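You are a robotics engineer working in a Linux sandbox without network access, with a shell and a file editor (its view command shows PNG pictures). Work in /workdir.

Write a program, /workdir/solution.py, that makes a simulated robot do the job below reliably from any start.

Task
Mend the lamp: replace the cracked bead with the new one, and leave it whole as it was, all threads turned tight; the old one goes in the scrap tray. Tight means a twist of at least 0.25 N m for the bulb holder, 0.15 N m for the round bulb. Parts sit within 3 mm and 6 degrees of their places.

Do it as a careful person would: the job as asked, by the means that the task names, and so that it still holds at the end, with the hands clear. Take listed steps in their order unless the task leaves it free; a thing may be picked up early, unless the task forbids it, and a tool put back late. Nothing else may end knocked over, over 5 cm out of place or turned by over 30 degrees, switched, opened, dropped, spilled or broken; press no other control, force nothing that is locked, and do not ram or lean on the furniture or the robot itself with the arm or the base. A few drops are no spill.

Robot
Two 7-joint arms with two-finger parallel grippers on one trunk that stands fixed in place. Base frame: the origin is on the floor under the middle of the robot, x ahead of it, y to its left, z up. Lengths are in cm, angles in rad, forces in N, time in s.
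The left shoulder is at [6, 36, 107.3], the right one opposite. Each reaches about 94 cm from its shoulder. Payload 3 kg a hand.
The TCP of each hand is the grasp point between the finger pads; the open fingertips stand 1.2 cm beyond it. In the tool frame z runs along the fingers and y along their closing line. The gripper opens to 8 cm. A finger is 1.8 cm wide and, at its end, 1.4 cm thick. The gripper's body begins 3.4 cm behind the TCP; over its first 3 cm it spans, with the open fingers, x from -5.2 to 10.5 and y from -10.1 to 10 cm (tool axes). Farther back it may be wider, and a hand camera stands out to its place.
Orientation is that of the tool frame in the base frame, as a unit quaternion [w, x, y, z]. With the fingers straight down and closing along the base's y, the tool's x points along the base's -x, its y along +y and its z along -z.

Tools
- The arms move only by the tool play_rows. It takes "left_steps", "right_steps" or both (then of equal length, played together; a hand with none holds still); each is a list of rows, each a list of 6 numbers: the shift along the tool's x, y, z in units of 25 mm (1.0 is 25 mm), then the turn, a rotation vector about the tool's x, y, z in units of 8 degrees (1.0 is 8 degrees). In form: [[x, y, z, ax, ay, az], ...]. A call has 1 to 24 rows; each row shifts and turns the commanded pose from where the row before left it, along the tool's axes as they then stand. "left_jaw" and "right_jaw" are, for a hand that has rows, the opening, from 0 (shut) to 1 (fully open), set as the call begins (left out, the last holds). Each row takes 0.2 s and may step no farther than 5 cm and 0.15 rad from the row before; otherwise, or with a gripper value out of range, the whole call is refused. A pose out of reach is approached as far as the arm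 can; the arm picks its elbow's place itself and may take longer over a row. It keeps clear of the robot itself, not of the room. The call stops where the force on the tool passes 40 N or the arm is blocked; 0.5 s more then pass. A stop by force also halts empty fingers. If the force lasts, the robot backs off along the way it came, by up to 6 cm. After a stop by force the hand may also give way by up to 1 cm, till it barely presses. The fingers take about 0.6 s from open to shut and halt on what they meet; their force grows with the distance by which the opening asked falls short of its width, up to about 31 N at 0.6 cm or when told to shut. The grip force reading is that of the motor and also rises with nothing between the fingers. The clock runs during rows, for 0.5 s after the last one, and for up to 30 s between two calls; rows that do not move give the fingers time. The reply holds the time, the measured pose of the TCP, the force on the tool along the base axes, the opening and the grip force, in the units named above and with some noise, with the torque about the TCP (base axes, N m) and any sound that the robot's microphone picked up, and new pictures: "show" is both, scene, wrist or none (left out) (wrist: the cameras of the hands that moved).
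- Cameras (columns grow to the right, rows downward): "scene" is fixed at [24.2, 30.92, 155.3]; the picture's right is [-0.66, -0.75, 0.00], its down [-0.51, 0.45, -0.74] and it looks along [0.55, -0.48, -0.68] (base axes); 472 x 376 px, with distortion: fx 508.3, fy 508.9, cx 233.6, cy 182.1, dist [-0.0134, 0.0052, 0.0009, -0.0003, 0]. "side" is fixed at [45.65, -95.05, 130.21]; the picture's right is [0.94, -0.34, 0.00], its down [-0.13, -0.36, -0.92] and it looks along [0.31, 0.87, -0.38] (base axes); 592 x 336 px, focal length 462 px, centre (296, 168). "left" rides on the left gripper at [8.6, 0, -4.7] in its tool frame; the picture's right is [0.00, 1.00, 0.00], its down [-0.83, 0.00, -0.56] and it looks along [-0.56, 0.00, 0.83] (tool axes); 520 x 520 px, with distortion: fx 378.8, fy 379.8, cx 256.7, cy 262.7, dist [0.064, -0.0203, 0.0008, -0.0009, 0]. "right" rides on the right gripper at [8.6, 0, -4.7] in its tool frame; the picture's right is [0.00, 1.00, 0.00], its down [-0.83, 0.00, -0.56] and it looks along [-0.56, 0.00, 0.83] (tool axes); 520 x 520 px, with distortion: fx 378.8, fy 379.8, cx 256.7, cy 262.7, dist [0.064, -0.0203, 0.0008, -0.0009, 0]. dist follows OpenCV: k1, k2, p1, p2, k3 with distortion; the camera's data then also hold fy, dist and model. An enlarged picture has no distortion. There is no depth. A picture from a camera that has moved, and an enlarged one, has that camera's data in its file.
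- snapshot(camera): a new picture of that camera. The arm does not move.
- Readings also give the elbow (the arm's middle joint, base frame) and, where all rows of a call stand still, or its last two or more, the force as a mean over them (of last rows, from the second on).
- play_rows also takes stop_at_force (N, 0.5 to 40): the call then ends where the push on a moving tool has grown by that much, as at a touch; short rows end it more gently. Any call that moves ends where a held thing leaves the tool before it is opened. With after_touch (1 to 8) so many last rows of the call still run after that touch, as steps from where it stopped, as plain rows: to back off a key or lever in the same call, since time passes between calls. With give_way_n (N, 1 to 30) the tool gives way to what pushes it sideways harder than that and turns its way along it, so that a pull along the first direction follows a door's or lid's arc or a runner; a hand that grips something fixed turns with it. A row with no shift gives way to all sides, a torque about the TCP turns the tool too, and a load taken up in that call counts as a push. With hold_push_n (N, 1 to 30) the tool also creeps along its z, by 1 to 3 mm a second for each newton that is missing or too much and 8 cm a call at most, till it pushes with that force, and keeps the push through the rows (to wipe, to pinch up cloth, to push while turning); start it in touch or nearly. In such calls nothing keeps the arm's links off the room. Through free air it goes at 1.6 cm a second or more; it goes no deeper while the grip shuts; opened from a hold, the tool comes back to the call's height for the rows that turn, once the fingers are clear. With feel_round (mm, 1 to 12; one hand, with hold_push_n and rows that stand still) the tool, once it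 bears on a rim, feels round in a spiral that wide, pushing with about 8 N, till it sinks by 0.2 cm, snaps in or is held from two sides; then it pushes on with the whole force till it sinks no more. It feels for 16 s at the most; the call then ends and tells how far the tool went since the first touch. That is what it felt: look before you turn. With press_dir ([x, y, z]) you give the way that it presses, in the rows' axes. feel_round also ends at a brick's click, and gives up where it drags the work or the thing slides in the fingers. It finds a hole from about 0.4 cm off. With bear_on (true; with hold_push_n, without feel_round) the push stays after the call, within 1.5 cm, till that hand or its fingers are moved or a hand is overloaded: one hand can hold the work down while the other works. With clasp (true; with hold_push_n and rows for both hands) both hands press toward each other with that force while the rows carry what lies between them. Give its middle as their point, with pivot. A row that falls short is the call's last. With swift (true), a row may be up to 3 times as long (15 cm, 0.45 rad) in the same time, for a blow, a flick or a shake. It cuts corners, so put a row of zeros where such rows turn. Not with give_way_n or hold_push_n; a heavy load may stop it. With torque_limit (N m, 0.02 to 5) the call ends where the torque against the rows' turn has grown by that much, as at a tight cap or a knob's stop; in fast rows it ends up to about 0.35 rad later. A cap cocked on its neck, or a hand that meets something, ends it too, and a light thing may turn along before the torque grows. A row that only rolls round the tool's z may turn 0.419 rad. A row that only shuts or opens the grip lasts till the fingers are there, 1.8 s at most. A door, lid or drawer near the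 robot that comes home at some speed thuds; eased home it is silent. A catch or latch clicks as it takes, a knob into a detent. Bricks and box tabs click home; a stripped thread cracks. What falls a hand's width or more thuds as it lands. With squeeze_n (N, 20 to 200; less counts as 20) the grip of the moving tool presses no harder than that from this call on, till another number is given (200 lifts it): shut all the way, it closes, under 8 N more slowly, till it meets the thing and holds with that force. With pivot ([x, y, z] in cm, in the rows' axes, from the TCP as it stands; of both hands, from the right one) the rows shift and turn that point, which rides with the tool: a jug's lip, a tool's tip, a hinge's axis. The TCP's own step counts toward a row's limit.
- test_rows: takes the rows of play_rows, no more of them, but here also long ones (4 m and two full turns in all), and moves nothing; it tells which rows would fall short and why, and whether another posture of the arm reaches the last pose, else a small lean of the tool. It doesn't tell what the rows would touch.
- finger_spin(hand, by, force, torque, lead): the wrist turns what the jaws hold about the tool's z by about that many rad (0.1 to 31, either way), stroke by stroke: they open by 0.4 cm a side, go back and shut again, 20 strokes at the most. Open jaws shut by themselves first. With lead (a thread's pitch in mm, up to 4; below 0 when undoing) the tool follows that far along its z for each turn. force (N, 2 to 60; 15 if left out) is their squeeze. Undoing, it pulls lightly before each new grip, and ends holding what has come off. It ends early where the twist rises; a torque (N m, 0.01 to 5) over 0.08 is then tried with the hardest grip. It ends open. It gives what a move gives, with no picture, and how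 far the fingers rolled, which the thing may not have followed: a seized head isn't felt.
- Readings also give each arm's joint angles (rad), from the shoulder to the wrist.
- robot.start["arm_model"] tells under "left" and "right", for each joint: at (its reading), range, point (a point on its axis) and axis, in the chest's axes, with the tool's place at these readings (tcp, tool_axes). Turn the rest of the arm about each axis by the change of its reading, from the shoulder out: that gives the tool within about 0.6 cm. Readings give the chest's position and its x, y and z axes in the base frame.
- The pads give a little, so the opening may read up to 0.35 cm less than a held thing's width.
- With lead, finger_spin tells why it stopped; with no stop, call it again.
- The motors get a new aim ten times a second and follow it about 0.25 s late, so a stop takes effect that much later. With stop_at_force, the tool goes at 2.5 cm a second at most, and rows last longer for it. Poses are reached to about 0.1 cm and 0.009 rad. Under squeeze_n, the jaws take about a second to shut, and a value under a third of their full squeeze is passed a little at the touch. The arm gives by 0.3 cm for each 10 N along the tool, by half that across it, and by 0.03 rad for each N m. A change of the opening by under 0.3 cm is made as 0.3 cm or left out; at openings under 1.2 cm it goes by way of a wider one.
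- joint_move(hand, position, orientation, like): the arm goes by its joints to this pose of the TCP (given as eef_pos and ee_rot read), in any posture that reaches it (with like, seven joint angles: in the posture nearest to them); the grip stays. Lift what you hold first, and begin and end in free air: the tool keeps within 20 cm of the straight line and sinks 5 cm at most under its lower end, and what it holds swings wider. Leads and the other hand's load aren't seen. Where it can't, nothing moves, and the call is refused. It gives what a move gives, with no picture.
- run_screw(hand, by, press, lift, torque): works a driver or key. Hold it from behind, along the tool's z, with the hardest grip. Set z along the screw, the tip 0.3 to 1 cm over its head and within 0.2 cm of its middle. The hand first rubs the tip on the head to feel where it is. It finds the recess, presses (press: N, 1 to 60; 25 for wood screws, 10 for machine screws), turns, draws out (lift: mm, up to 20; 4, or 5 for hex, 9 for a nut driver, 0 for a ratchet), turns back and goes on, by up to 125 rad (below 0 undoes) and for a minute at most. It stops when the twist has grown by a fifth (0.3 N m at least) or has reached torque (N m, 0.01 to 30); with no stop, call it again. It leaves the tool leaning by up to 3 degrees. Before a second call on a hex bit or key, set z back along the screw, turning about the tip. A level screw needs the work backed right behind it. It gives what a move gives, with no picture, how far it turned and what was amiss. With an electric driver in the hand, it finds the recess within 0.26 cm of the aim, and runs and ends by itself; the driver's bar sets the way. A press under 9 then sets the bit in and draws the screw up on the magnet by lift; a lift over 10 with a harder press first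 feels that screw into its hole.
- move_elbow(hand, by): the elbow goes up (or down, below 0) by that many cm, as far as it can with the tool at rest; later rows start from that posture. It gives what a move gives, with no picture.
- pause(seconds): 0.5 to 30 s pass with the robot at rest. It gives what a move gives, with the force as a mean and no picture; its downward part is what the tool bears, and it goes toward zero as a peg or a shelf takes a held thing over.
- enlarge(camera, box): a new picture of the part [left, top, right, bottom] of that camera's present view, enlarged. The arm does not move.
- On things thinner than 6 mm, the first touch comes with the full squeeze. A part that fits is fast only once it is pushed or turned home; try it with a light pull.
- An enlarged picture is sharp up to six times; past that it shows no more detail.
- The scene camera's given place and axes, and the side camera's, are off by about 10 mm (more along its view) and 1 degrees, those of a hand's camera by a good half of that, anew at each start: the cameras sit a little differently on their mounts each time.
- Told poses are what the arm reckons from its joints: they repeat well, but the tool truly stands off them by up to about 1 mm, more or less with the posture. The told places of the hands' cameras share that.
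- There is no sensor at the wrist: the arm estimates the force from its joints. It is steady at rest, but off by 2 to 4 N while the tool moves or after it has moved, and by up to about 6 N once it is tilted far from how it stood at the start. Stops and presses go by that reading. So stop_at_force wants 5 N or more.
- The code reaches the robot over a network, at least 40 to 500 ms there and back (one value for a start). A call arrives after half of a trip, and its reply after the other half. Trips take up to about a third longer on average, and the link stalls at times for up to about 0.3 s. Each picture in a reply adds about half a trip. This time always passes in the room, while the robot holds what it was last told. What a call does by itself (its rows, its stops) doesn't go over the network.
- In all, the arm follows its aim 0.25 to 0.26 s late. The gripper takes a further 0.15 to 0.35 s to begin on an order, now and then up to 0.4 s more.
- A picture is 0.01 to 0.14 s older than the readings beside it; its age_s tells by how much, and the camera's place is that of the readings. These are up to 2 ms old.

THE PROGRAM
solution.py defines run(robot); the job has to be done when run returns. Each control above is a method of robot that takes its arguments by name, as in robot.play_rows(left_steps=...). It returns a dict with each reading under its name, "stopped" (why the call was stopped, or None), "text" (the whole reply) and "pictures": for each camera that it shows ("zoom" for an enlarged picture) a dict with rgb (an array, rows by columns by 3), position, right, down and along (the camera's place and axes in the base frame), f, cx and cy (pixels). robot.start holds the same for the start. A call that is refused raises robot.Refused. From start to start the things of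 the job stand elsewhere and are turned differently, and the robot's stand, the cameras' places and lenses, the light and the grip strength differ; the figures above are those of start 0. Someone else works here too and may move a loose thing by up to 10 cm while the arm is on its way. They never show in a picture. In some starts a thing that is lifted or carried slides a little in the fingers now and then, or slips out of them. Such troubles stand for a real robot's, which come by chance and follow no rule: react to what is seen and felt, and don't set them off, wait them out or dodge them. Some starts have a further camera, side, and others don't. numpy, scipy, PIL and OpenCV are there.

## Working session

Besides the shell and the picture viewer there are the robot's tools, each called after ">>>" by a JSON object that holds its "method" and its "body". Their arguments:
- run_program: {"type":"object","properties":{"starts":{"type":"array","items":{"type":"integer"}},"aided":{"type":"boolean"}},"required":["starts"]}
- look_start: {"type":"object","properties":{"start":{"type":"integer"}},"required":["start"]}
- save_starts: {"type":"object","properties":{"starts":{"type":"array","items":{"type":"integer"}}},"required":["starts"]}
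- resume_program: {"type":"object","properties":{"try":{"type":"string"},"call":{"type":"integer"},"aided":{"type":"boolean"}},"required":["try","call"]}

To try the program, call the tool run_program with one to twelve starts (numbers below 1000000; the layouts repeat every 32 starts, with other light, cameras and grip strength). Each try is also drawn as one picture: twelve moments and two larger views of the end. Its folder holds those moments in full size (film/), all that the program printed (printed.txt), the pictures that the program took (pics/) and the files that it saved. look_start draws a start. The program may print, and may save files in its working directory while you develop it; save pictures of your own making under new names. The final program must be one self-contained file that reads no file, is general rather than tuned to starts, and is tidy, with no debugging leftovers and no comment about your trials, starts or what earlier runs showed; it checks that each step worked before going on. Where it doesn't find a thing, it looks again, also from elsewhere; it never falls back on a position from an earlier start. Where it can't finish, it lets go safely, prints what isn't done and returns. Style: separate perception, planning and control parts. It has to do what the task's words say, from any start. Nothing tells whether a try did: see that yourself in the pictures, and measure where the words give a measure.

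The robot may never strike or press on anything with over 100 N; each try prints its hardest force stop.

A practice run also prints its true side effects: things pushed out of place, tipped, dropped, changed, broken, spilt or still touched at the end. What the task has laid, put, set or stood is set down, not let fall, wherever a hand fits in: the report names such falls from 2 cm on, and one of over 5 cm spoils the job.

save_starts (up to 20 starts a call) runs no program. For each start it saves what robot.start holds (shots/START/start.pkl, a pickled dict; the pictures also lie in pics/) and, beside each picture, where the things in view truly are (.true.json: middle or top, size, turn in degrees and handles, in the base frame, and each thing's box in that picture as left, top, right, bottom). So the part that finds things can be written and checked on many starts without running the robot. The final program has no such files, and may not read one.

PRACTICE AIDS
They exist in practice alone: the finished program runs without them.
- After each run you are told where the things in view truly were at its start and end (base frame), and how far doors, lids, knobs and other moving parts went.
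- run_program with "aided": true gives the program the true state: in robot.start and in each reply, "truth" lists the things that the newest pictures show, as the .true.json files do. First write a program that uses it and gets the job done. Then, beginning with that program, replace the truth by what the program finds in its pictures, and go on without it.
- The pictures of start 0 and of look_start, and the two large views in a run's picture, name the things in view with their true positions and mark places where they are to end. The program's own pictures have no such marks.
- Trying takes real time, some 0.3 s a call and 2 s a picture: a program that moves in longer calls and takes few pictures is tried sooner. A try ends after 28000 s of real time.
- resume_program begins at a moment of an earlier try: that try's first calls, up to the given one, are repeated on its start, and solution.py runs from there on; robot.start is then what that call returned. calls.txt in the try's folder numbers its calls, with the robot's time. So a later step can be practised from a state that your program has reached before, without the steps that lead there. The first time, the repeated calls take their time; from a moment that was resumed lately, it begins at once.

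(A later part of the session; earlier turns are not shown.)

>>> {"method": "run_program", "body": {"starts": [2049,2050,2051,2052,2053,2054,2055,2056,2057,2058], "aided": false}}

```text
start 2049: the program ran to its end; ended at 765 s after 472 calls; force stops 0; side effects: none; picture: runs/043_start2049/film.png
truly, at the start (base frame, cm): marble lamp foot middle [68.6, 3.4, 80.5], turned -100.0 degrees; orange bead middle [68.4, 3.5, 77.9], turned -100.0 degrees; brass ring middle [68.4, 3.5, 80.1], turned -100.0 degrees; new bead middle [60.5, 16.6, 75.7], turned 178.0 degrees; brass ring middle [68.4, 3.5, 84.5], turned -100.0 degrees; black collar middle [68.4, 3.5, 85.6], turned -100.0 degrees; green enamel shade middle [68.4, 3.5, 89.1], turned -100.0 degrees; bulb holder middle [68.4, 3.5, 87.9], turned -100.0 degrees; round bulb middle [68.4, 3.5, 91.5], turned -100.0 degrees; cracked bead middle [68.4, 3.5, 82.3], turned -100.0 degrees; scrap top [82.4, 12.7, 74.4], turned -86.0 degrees; drying tea towel middle [63.9, 54.8, 118.6], its own corners [[64.4, 43.9, 106.8], [64.6, 65.9, 108.5], [63.3, 64.8, 107.4], [63.7, 42.9, 109.3]], 6% lying open; drying tea towel middle [72.0, 54.1, 95.2], its own corners [[73.3, 41.8, 85.4], [73.2, 64.2, 85.2], [71.4, 65.7, 84.1], [71.3, 43.3, 83.9]], 5% lying open
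truly, at the end (base frame, cm): marble lamp foot middle [68.5, 4.1, 80.5], turned -100.0 degrees; orange bead middle [68.4, 4.1, 77.9], turned -100.0 degrees; brass ring middle [68.4, 4.1, 80.1], turned -100.0 degrees; new bead middle [68.4, 4.2, 82.3], turned 161.0 degrees; brass ring middle [68.4, 4.1, 84.5], turned -101.0 degrees; black collar middle [68.4, 4.1, 85.6], turned -98.0 degrees; green enamel shade middle [68.4, 4.1, 89.1], turned 143.0 degrees; bulb holder middle [68.4, 4.1, 87.9], turned 147.0 degrees; round bulb middle [68.4, 4.1, 91.5], turned 147.0 degrees; cracked bead middle [83.4, 13.2, 76.1], turned -170.0 degrees; scrap top [82.4, 12.7, 74.4], turned -86.0 degrees; drying tea towel middle [63.9, 54.8, 118.6], its own corners [[64.4, 43.9, 106.8], [64.6, 65.9, 108.5], [63.3, 64.8, 107.4], [63.7, 42.9, 109.3]], 6% lying open; drying tea towel middle [72.0, 54.1, 95.2], its own corners [[73.3, 41.8, 85.4], [73.2, 64.2, 85.2], [71.4, 65.7, 84.1], [71.3, 43.3, 83.9]], 5% lying open
The lamp is mended, tight to 0.56 N m, and the cracked bead is in the scrap tray.

start 2050: the program ran to its end; ended at 846 s after 512 calls; force stops 0; side effects: none; picture: runs/043_start2050/film.png
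truly, at the start (base frame, cm): marble lamp foot middle [78.6, -6.7, 80.5], turned -77.0 degrees; orange bead middle [78.4, -6.8, 77.9], turned -77.0 degrees; brass ring middle [78.4, -6.8, 80.1], turned -77.0 degrees; new bead middle [58.1, 6.2, 75.7], turned -109.0 degrees; brass ring middle [78.4, -6.8, 84.5], turned -77.0 degrees; black collar middle [78.4, -6.8, 85.6], turned -77.0 degrees; green enamel shade middle [78.4, -6.8, 89.1], turned -77.0 degrees; bulb holder middle [78.4, -6.8, 87.9], turned -77.0 degrees; round bulb middle [78.4, -6.8, 91.5], turned -77.0 degrees; cracked bead middle [78.4, -6.8, 82.3], turned -77.0 degrees; scrap top [74.3, 8.0, 74.4], turned 114.0 degrees; drying tea towel middle [63.9, 49.8, 118.6], its own corners [[64.4, 38.9, 106.8], [64.6, 60.9, 108.5], [63.3, 59.8, 107.4], [63.7, 37.9, 109.3]], 6% lying open; scrap tray middle [74.3, 8.0, 75.1], turned 114.0 degrees; drying tea towel middle [72.0, 49.1, 95.2], its own corners [[73.3, 36.8, 85.4], [73.2, 59.2, 85.2], [71.4, 60.7, 84.1], [71.3, 38.3, 83.9]], 5% lying open
truly, at the end (base frame, cm): marble lamp foot middle [79.7, -6.1, 80.5], turned -89.0 degrees; orange bead middle [79.5, -6.0, 77.9], turned -89.0 degrees; brass ring middle [79.5, -6.0, 80.1], turned -88.0 degrees; new bead middle [79.5, -6.0, 82.3], turned -135.0 degrees; brass ring middle [79.5, -6.0, 84.5], turned -95.0 degrees; black collar middle [79.5, -6.0, 85.6], turned -94.0 degrees; green enamel shade middle [79.5, -6.1, 89.1], turned 165.0 degrees; bulb holder middle [79.5, -6.1, 87.9], turned 173.0 degrees; round bulb middle [79.5, -6.1, 91.5], turned 173.0 degrees; cracked bead middle [76.0, 7.9, 76.1], turned -18.0 degrees; scrap top [74.3, 8.0, 74.4], turned 114.0 degrees; drying tea towel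 middle [63.9, 49.8, 118.6], its own corners [[64.4, 38.9, 106.8], [64.6, 60.9, 108.5], [63.3, 59.8, 107.4], [63.7, 37.9, 109.3]], 6% lying open; drying tea towel middle [72.0, 49.1, 95.2], its own corners [[73.3, 36.8, 85.4], [73.2, 59.2, 85.2], [71.4, 60.7, 84.1], [71.3, 38.3, 83.9]], 5% lying open
The lamp is mended, tight to 0.56 N m, and the cracked bead is in the scrap tray.

start 2051: the program ran to its end; ended at 700 s after 404 calls; force stops 0; side effects: none; picture: runs/043_start2051/film.png
truly, at the start (base frame, cm): marble lamp foot middle [76.7, -24.4, 80.5], turned -94.0 degrees; orange bead middle [76.5, -24.4, 77.9], turned -94.0 degrees; brass ring middle [76.5, -24.4, 80.1], turned -94.0 degrees; new bead middle [68.8, -11.5, 75.7], turned 173.0 degrees; brass ring middle [76.5, -24.4, 84.5], turned -94.0 degrees; black collar middle [76.5, -24.4, 85.6], turned -94.0 degrees; green enamel shade middle [76.5, -24.4, 89.1], turned -94.0 degrees; bulb holder middle [76.5, -24.4, 87.9], turned -94.0 degrees; round bulb middle [76.5, -24.4, 91.5], turned -94.0 degrees; cracked bead middle [76.5, -24.4, 82.3], turned -94.0 degrees; scrap top [86.2, -6.7, 74.4], turned -73.0 degrees; drying tea towel middle [73.9, 34.8, 118.6], its own corners [[74.4, 23.9, 106.8], [74.6, 45.9, 108.5], [73.3, 44.8, 107.4], [73.7, 22.9, 109.3]], 6% lying open
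truly, at the end (base frame, cm): marble lamp foot middle [76.6, -24.7, 80.5], turned -94.0 degrees; orange bead middle [76.4, -24.7, 77.9], turned -94.0 degrees; brass ring middle [76.4, -24.7, 80.1], turned -94.0 degrees; new bead middle [76.5, -24.6, 82.3], turned 125.0 degrees; brass ring middle [76.5, -24.7, 84.5], turned -98.0 degrees; black collar middle [76.4, -24.7, 85.6], turned -97.0 degrees; green enamel shade middle [76.5, -24.6, 89.1], turned 169.0 degrees; bulb holder middle [76.4, -24.7, 87.9], turned 175.0 degrees; round bulb middle [76.4, -24.7, 91.5], turned 175.0 degrees; cracked bead middle [85.7, -6.7, 76.1], turned 148.0 degrees; scrap top [85.5, -6.5, 74.4], turned -75.0 degrees; drying tea towel middle [73.9, 34.8, 118.6], its own corners [[74.4, 23.9, 106.8], [74.6, 45.9, 108.5], [73.3, 44.8, 107.4], [73.7, 22.9, 109.3]], 6% lying open
The lamp is mended, tight to 0.59 N m, and the cracked bead is in the scrap tray.

start 2052: the program ran to its end; ended at 720 s after 425 calls; force stops 0; side effects: none; picture: runs/043_start2052/film.png
truly, at the start (base frame, cm): marble lamp foot middle [64.1, -18.6, 80.5], turned -104.0 degrees; orange bead middle [63.9, -18.5, 77.9], turned -104.0 degrees; brass ring middle [63.9, -18.5, 80.1], turned -104.0 degrees; new bead middle [83.8, -25.6, 75.7], turned 141.0 degrees; brass ring middle [63.9, -18.5, 84.5], turned -104.0 degrees; black collar middle [63.9, -18.5, 85.6], turned -104.0 degrees; green enamel shade middle [63.9, -18.5, 89.1], turned -104.0 degrees; bulb holder middle [63.9, -18.5, 87.9], turned -104.0 degrees; round bulb middle [63.9, -18.5, 91.5], turned -104.0 degrees; cracked bead middle [63.9, -18.5, 82.3], turned -104.0 degrees; scrap top [81.5, -14.3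, 74.4], turned 76.0 degrees; drying tea towel middle [63.9, 34.8, 118.6], its own corners [[64.4, 23.9, 106.8], [64.6, 45.9, 108.5], [63.3, 44.8, 107.4], [63.7, 22.9, 109.3]], 6% lying open
truly, at the end (base frame, cm): marble lamp foot middle [64.3, -18.1, 80.5], turned -101.0 degrees; orange bead middle [64.1, -18.1, 77.9], turned -101.0 degrees; brass ring middle [64.1, -18.1, 80.1], turned -101.0 degrees; new bead middle [64.1, -18.0, 82.3], turned 140.0 degrees; brass ring middle [64.1, -18.1, 84.5], turned -100.0 degrees; black collar middle [64.1, -18.1, 85.6], turned -9.0 degrees; green enamel shade middle [64.1, -18.1, 89.1], turned 146.0 degrees; bulb holder middle [64.1, -18.1, 87.9], turned 151.0 degrees; round bulb middle [64.1, -18.1, 91.5], turned 151.0 degrees; cracked bead middle [82.6, -14.3, 76.1], turned -47.0 degrees; scrap top [81.5, -14.3, 74.4], turned 76.0 degrees; drying tea towel middle [63.9, 34.8, 118.6], its own corners [[64.4, 23.9, 106.8], [64.6, 45.9, 108.5], [63.3, 44.8, 107.4], [63.7, 22.9, 109.3]], 6% lying open; drying tea towel middle [72.0, 34.1, 95.2], its own corners [[73.3, 21.8, 85.4], [73.2, 44.2, 85.2], [71.4, 45.7, 84.1], [71.3, 23.3, 83.9]], 5% lying open
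The lamp is mended, tight to 0.47 N m, and the cracked bead is in the scrap tray.

start 2053: the program ran to its end; ended at 691 s after 453 calls; force stops 0; side effects: none; picture: runs/043_start2053/film.png
truly, at the start (base frame, cm): marble lamp foot middle [80.1, -11.3, 80.5], turned -107.0 degrees; orange bead middle [79.9, -11.2, 77.9], turned -107.0 degrees; brass ring middle [79.9, -11.2, 80.1], turned -107.0 degrees; new bead middle [65.2, -7.8, 75.7], turned -94.0 degrees; brass ring middle [79.9, -11.2, 84.5], turned -107.0 degrees; black collar middle [79.9, -11.2, 85.6], turned -107.0 degrees; green enamel shade middle [79.9, -11.2, 89.1], turned -107.0 degrees; bulb holder middle [79.9, -11.2, 87.9], turned -107.0 degrees; round bulb middle [79.9, -11.2, 91.5], turned -107.0 degrees; cracked bead middle [79.9, -11.2, 82.3], turned -107.0 degrees; scrap top [79.7, 3.1, 74.4], turned -94.0 degrees; drying tea towel middle [63.9, 44.8, 118.6], its own corners [[64.4, 33.9, 106.8], [64.6, 55.9, 108.5], [63.3, 54.8, 107.4], [63.7, 32.9, 109.3]], 6% lying open; drying tea towel middle [72.0, 44.1, 95.2], its own corners [[73.3, 31.8, 85.4], [73.2, 54.2, 85.2], [71.4, 55.7, 84.1], [71.3, 33.3, 83.9]], 5% lying open; silver valve middle [80.2, -44.7, 79.1], turned -90.0 degrees; bulb stand middle [80.0, -23.0, 75.0], turned -90.0 degrees; silver valve middle [80.2, -51.3, 79.1], turned -90.0 degrees
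truly, at the end (base frame, cm): marble lamp foot middle [80.8, -11.0, 80.5], turned -115.0 degrees; orange bead middle [80.6, -10.9, 77.9], turned -115.0 degrees; brass ring middle [80.6, -10.9, 80.1], turned -115.0 degrees; new bead middle [80.5, -11.0, 82.3], turned -84.0 degrees; brass ring middle [80.6, -11.0, 84.5], turned -104.0 degrees; black collar middle [80.6, -11.0, 85.6], turned -116.0 degrees; green enamel shade middle [80.5, -11.0, 89.1], turned 136.0 degrees; bulb holder middle [80.6, -10.9, 87.9], turned 147.0 degrees; round bulb middle [80.6, -10.9, 91.5], turned 147.0 degrees; cracked bead middle [79.1, 2.8, 76.1], turned -39.0 degrees; scrap top [79.7, 3.1, 74.4], turned -94.0 degrees; drying tea towel middle [63.9, 44.8, 118.6], its own corners [[64.4, 33.9, 106.8], [64.6, 55.9, 108.5], [63.3, 54.8, 107.4], [63.7, 32.9, 109.3]], 6% lying open; drying tea towel middle [72.0, 44.1, 95.2], its own corners [[73.3, 31.8, 85.4], [73.2, 54.2, 85.2], [71.4, 55.7, 84.1], [71.3, 33.3, 83.9]], 5% lying open
The lamp is mended, tight to 0.49 N m, and the cracked bead is in the scrap tray.

start 2054: the program ran to its end; ended at 779 s after 463 calls; force stops 0; side effects: none; picture: runs/043_start2054/film.png
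truly, at the start (base frame, cm): marble lamp foot middle [74.0, -18.9, 80.5], turned -87.0 degrees; orange bead middle [73.8, -18.9, 77.9], turned -87.0 degrees; brass ring middle [73.8, -18.9, 80.1], turned -87.0 degrees; new bead middle [70.9, -6.6, 75.7], turned 109.0 degrees; brass ring middle [73.8, -18.9, 84.5], turned -87.0 degrees; black collar middle [73.8, -18.9, 85.6], turned -87.0 degrees; green enamel shade middle [73.8, -18.9, 89.1], turned -87.0 degrees; bulb holder middle [73.8, -18.9, 87.9], turned -87.0 degrees; round bulb middle [73.8, -18.9, 91.5], turned -87.0 degrees; cracked bead middle [73.8, -18.9, 82.3], turned -87.0 degrees; scrap top [86.9, -6.2, 74.4], turned -90.0 degrees; drying tea towel middle [68.9, 39.8, 118.6], its own corners [[69.4, 28.9, 106.8], [69.6, 50.9, 108.5], [68.3, 49.8, 107.4], [68.7, 27.9, 109.3]], 6% lying open; drying tea towel middle [77.0, 39.1, 95.2], its own corners [[78.3, 26.8, 85.4], [78.2, 49.2, 85.2], [76.4, 50.7, 84.1], [76.3, 28.3, 83.9]], 5% lying open
truly, at the end (base frame, cm): marble lamp foot middle [73.6, -18.6, 80.5], turned -87.0 degrees; orange bead middle [73.4, -18.6, 77.9], turned -87.0 degrees; brass ring middle [73.4, -18.6, 80.1], turned -88.0 degrees; new bead middle [73.4, -18.6, 82.3], turned 131.0 degrees; brass ring middle [73.4, -18.6, 84.5], turned -97.0 degrees; black collar middle [73.4, -18.6, 85.6], turned -90.0 degrees; green enamel shade middle [73.4, -18.6, 89.1], turned 161.0 degrees; bulb holder middle [73.4, -18.6, 87.9], turned 167.0 degrees; round bulb middle [73.4, -18.6, 91.5], turned 167.0 degrees; cracked bead middle [87.1, -6.2, 76.1], turned -40.0 degrees; scrap top [86.8, -6.4, 74.4], turned -90.0 degrees; drying tea towel middle [68.9, 39.8, 118.6], its own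 corners [[69.4, 28.9, 106.8], [69.6, 50.9, 108.5], [68.3, 49.8, 107.4], [68.7, 27.9, 109.3]], 6% lying open
The lamp is mended, tight to 0.62 N m, and the cracked bead is in the scrap tray.

start 2055: the program ran to its end; ended at 688 s after 435 calls; force stops 0; side effects: none; picture: runs/043_start2055/film.png
truly, at the start (base frame, cm): marble lamp foot middle [69.4, -11.3, 80.5], turned -57.0 degrees; orange bead middle [69.3, -11.4, 77.9], turned -57.0 degrees; brass ring middle [69.3, -11.4, 80.1], turned -57.0 degrees; new bead middle [82.5, -11.7, 75.7], turned -119.0 degrees; brass ring middle [69.3, -11.4, 84.5], turned -57.0 degrees; black collar middle [69.3, -11.4, 85.6], turned -57.0 degrees; green enamel shade middle [69.3, -11.4, 89.1], turned -57.0 degrees; bulb holder middle [69.3, -11.4, 87.9], turned -57.0 degrees; round bulb middle [69.3, -11.4, 91.5], turned -57.0 degrees; cracked bead middle [69.3, -11.4, 82.3], turned -57.0 degrees; scrap top [87.2, -0.6, 74.4], turned 44.0 degrees; drying tea towel middle [68.9, 44.8, 118.6], its own corners [[69.4, 33.9, 106.8], [69.6, 55.9, 108.5], [68.3, 54.8, 107.4], [68.7, 32.9, 109.3]], 6% lying open; drying tea towel middle [77.0, 44.1, 95.2], its own corners [[78.3, 31.8, 85.4], [78.2, 54.2, 85.2], [76.4, 55.7, 84.1], [76.3, 33.3, 83.9]], 5% lying open
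truly, at the end (base frame, cm): marble lamp foot middle [70.0, -11.3, 80.5], turned -60.0 degrees; orange bead middle [69.8, -11.4, 77.9], turned -60.0 degrees; brass ring middle [69.9, -11.4, 80.1], turned -61.0 degrees; new bead middle [69.9, -11.5, 82.3], turned -154.0 degrees; brass ring middle [69.9, -11.4, 84.5], turned -40.0 degrees; black collar middle [69.9, -11.4, 85.6], turned -57.0 degrees; green enamel shade middle [69.9, -11.5, 89.1], turned -171.0 degrees; bulb holder middle [69.8, -11.4, 87.9], turned -164.0 degrees; round bulb middle [69.8, -11.4, 91.5], turned -164.0 degrees; cracked bead middle [86.4, -1.5, 76.1], turned 161.0 degrees; scrap top [87.2, -0.6, 74.4], turned 44.0 degrees; drying tea towel middle [68.9, 44.8, 118.6], its own corners [[69.4, 33.9, 106.8], [69.6, 55.9, 108.5], [68.3, 54.8, 107.4], [68.7, 32.9, 109.3]], 6% lying open; drying tea towel middle [77.0, 44.1, 95.2], its own corners [[78.3, 31.8, 85.4], [78.2, 54.2, 85.2], [76.4, 55.7, 84.1], [76.3, 33.3, 83.9]], 5% lying open
The lamp is mended, tight to 0.50 N m, and the cracked bead is in the scrap tray.

start 2056: the program ran to its end; ended at 720 s after 444 calls; force stops 0; side effects: none; picture: runs/043_start2056/film.png
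truly, at the start (base frame, cm): marble lamp foot middle [72.1, -12.8, 80.5], turned -98.0 degrees; orange bead middle [71.9, -12.8, 77.9], turned -98.0 degrees; brass ring middle [71.9, -12.8, 80.1], turned -98.0 degrees; new bead middle [76.2, 13.7, 75.7], turned -172.0 degrees; brass ring middle [71.9, -12.8, 84.5], turned -98.0 degrees; black collar middle [71.9, -12.8, 85.6], turned -98.0 degrees; green enamel shade middle [71.9, -12.8, 89.1], turned -98.0 degrees; bulb holder middle [71.9, -12.8, 87.9], turned -98.0 degrees; round bulb middle [71.9, -12.8, 91.5], turned -98.0 degrees; cracked bead middle [71.9, -12.8, 82.3], turned -98.0 degrees; scrap top [87.0, -3.3, 74.4], turned -116.0 degrees; drying tea towel middle [68.9, 49.8, 118.6], its own corners [[69.4, 38.9, 106.8], [69.6, 60.9, 108.5], [68.3, 59.8, 107.4], [68.7, 37.9, 109.3]], 6% lying open
truly, at the end (base frame, cm): marble lamp foot middle [72.7, -13.3, 80.5], turned -100.0 degrees; orange bead middle [72.6, -13.2, 77.9], turned -100.0 degrees; brass ring middle [72.6, -13.2, 80.1], turned -100.0 degrees; new bead middle [72.5, -13.3, 82.3], turned 81.0 degrees; brass ring middle [72.5, -13.3, 84.5], turned -95.0 degrees; black collar middle [72.5, -13.3, 85.6], turned -89.0 degrees; green enamel shade middle [72.5, -13.3, 89.1], turned 148.0 degrees; bulb holder middle [72.6, -13.2, 87.9], turned 155.0 degrees; round bulb middle [72.6, -13.2, 91.5], turned 155.0 degrees; cracked bead middle [86.8, -3.8, 76.1], turned -20.0 degrees; scrap top [87.0, -3.3, 74.4], turned -116.0 degrees; drying tea towel middle [68.9, 49.8, 118.6], its own corners [[69.4, 38.9, 106.8], [69.6, 60.9, 108.5], [68.3, 59.8, 107.4], [68.7, 37.9, 109.3]], 6% lying open
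Trouble with taking the collar off: the collar slipped out of the fingers.
The lamp is mended, tight to 0.56 N m, and the cracked bead is in the scrap tray.

start 2057: the program ran to its end; ended at 731 s after 418 calls; force stops 0; side effects: none; picture: runs/043_start2057/film.png
truly, at the start (base frame, cm): marble lamp foot middle [68.0, -30.3, 80.5], turned -75.0 degrees; orange bead middle [67.8, -30.3, 77.9], turned -75.0 degrees; brass ring middle [67.8, -30.3, 80.1], turned -75.0 degrees; new bead middle [72.5, -18.3, 75.7], turned -115.0 degrees; brass ring middle [67.8, -30.3, 84.5], turned -75.0 degrees; black collar middle [67.8, -30.3, 85.6], turned -75.0 degrees; green enamel shade middle [67.8, -30.3, 89.1], turned -75.0 degrees; bulb holder middle [67.8, -30.3, 87.9], turned -75.0 degrees; round bulb middle [67.8, -30.3, 91.5], turned -75.0 degrees; cracked bead middle [67.8, -30.3, 82.3], turned -75.0 degrees; scrap top [83.1, -14.7, 74.4], turned -99.0 degrees; drying tea towel middle [63.9, 34.8, 118.6], its own corners [[64.4, 23.9, 106.8], [64.6, 45.9, 108.5], [63.3, 44.8, 107.4], [63.7, 22.9, 109.3]], 6% lying open; drying tea towel middle [72.0, 34.1, 95.2], its own corners [[73.3, 21.8, 85.4], [73.2, 44.2, 85.2], [71.4, 45.7, 84.1], [71.3, 23.3, 83.9]], 5% lying open
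truly, at the end (base frame, cm): marble lamp foot middle [68.9, -30.1, 80.5], turned -84.0 degrees; orange bead middle [68.7, -30.1, 77.9], turned -85.0 degrees; brass ring middle [68.7, -30.2, 80.1], turned -85.0 degrees; new bead middle [68.7, -30.2, 82.3], turned 157.0 degrees; brass ring middle [68.7, -30.2, 84.5], turned -76.0 degrees; black collar middle [68.7, -30.2, 85.6], turned -85.0 degrees; green enamel shade middle [68.8, -30.2, 89.1], turned -179.0 degrees; bulb holder middle [68.7, -30.1, 87.9], turned -175.0 degrees; round bulb middle [68.7, -30.1, 91.5], turned -175.0 degrees; cracked bead middle [82.1, -15.5, 76.1], turned 84.0 degrees; scrap top [83.1, -14.7, 74.4], turned -99.0 degrees; drying tea towel middle [63.9, 34.8, 118.6], its own corners [[64.4, 23.9, 106.8], [64.6, 45.9, 108.5], [63.3, 44.8, 107.4], [63.7, 22.9, 109.3]], 6% lying open; drying tea towel middle [72.0, 34.1, 95.2], its own corners [[73.3, 21.8, 85.4], [73.2, 44.2, 85.2], [71.4, 45.7, 84.1], [71.3, 23.3, 83.9]], 5% lying open
The lamp is mended, tight to 0.54 N m, and the cracked bead is in the scrap tray.

start 2058: the program ran to its end; ended at 703 s after 446 calls; force stops 0; side effects: none; picture: runs/043_start2058/film.png
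truly, at the start (base frame, cm): marble lamp foot middle [72.4, -13.3, 80.5], turned -60.0 degrees; orange bead middle [72.2, -13.4, 77.9], turned -60.0 degrees; brass ring middle [72.2, -13.4, 80.1], turned -60.0 degrees; new bead middle [68.9, 4.3, 75.7], turned 5.0 degrees; brass ring middle [72.2, -13.4, 84.5], turned -60.0 degrees; black collar middle [72.2, -13.4, 85.6], turned -60.0 degrees; green enamel shade middle [72.2, -13.4, 89.1], turned -60.0 degrees; bulb holder middle [72.2, -13.4, 87.9], turned -60.0 degrees; round bulb middle [72.2, -13.4, 91.5], turned -60.0 degrees; cracked bead middle [72.2, -13.4, 82.3], turned -60.0 degrees; scrap top [86.7, 2.9, 74.4], turned -85.0 degrees; drying tea towel middle [68.9, 44.8, 118.6], its own corners [[69.4, 33.9, 106.8], [69.6, 55.9, 108.5], [68.3, 54.8, 107.4], [68.7, 32.9, 109.3]], 6% lying open; drying tea towel middle [77.0, 44.1, 95.2], its own corners [[78.3, 31.8, 85.4], [78.2, 54.2, 85.2], [76.4, 55.7, 84.1], [76.3, 33.3, 83.9]], 5% lying open
truly, at the end (base frame, cm): marble lamp foot middle [72.6, -12.8, 80.5], turned -58.0 degrees; orange bead middle [72.4, -12.9, 77.9], turned -58.0 degrees; brass ring middle [72.4, -12.9, 80.1], turned -59.0 degrees; new bead middle [72.4, -12.8, 82.3], turned -36.0 degrees; brass ring middle [72.5, -12.9, 84.5], turned -56.0 degrees; black collar middle [72.5, -12.9, 85.6], turned -57.0 degrees; green enamel shade middle [72.4, -12.8, 89.1], turned -172.0 degrees; bulb holder middle [72.4, -12.9, 87.9], turned -166.0 degrees; round bulb middle [72.4, -12.9, 91.5], turned -166.0 degrees; cracked bead middle [85.6, 2.1, 76.1], turned 37.0 degrees; scrap top [86.7, 2.5, 74.4], turned -84.0 degrees; drying tea towel middle [68.9, 44.8, 118.6], its own corners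 [[69.4, 33.9, 106.8], [69.6, 55.9, 108.5], [68.3, 54.8, 107.4], [68.7, 32.9, 109.3]], 6% lying open; drying tea towel middle [77.0, 44.1, 95.2], its own corners [[78.3, 31.8, 85.4], [78.2, 54.2, 85.2], [76.4, 55.7, 84.1], [76.3, 33.3, 83.9]], 5% lying open
The lamp is mended, tight to 0.58 N m, and the cracked bead is in the scrap tray.
```

```bash
cd /workdir; for d in runs/040_* runs/041_* runs/043_*; do cmp -s solution.py $d/solution.py && echo same; done | sort | uniq -c; grep -H Trouble runs/04[013]_*/printed.txt; cat runs/04[013]_*/printed.txt | grep -o "tight to [0-9.]*" | sort | sed -n '1p;$p'; cat runs/04[013]_*/printed.txt | grep -c "is mended"; grep -n -i -E "truth|open\(|DEV\." solution.py; python - <<'E'
from PIL import Image
import glob
runs=sorted(glob.glob('/workdir/runs/043_*'))
W=Image.new('RGB',(5*340,2*271))
for k,r in enumerate(runs):
    W.paste(Image.open(sorted(glob.glob(r+'/film/*.png'))[-1]).resize((340,271)),(340*(k%5),271*(k//5)))
W.save('/tmp/ends.png')
E
```

```text
     32 same
runs/040_start2035/printed.txt:Trouble with putting the new bead on: the new bead slipped out of the fingers.
runs/041_start2040/printed.txt:Trouble with taking the ring off: the ring slipped out of the fingers.
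runs/041_start2044/printed.txt:Trouble with putting the new bead on: the new bead did not go down to its seat.
runs/043_start2056/printed.txt:Trouble with taking the collar off: the collar slipped out of the fingers.
tight to 0.47
tight to 0.69
32
```

View /tmp/ends.png

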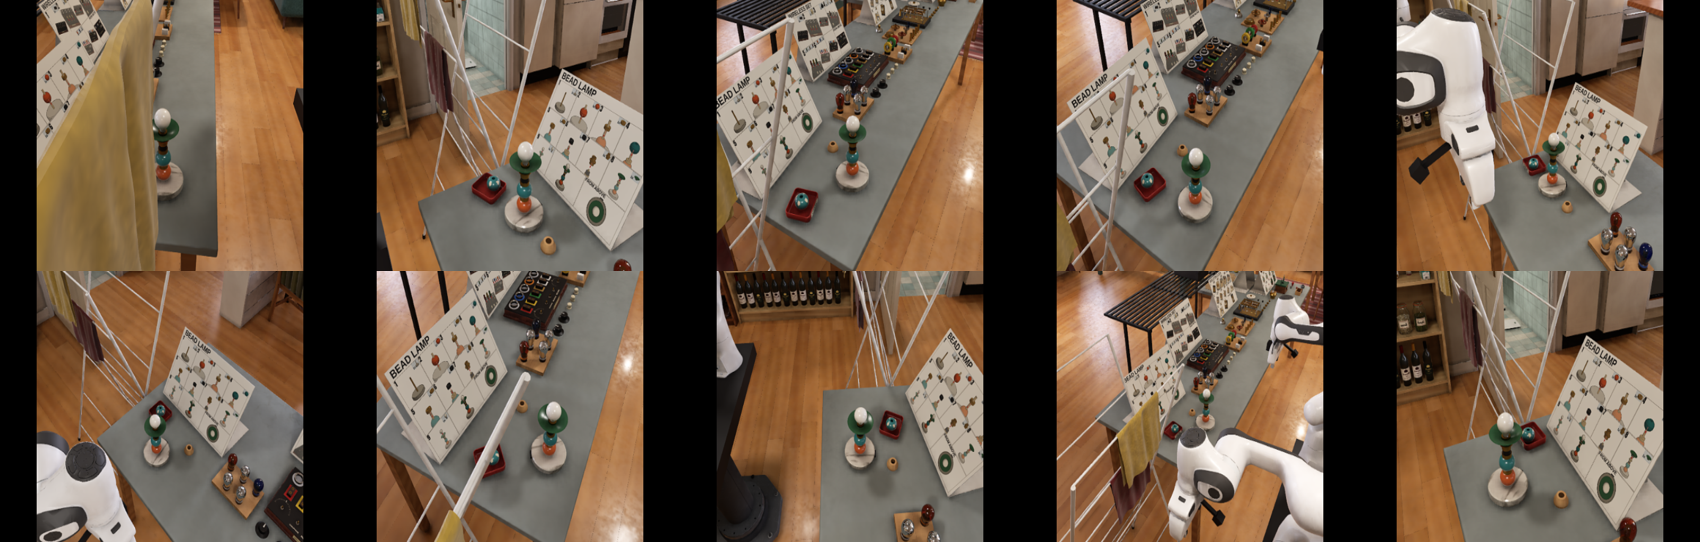

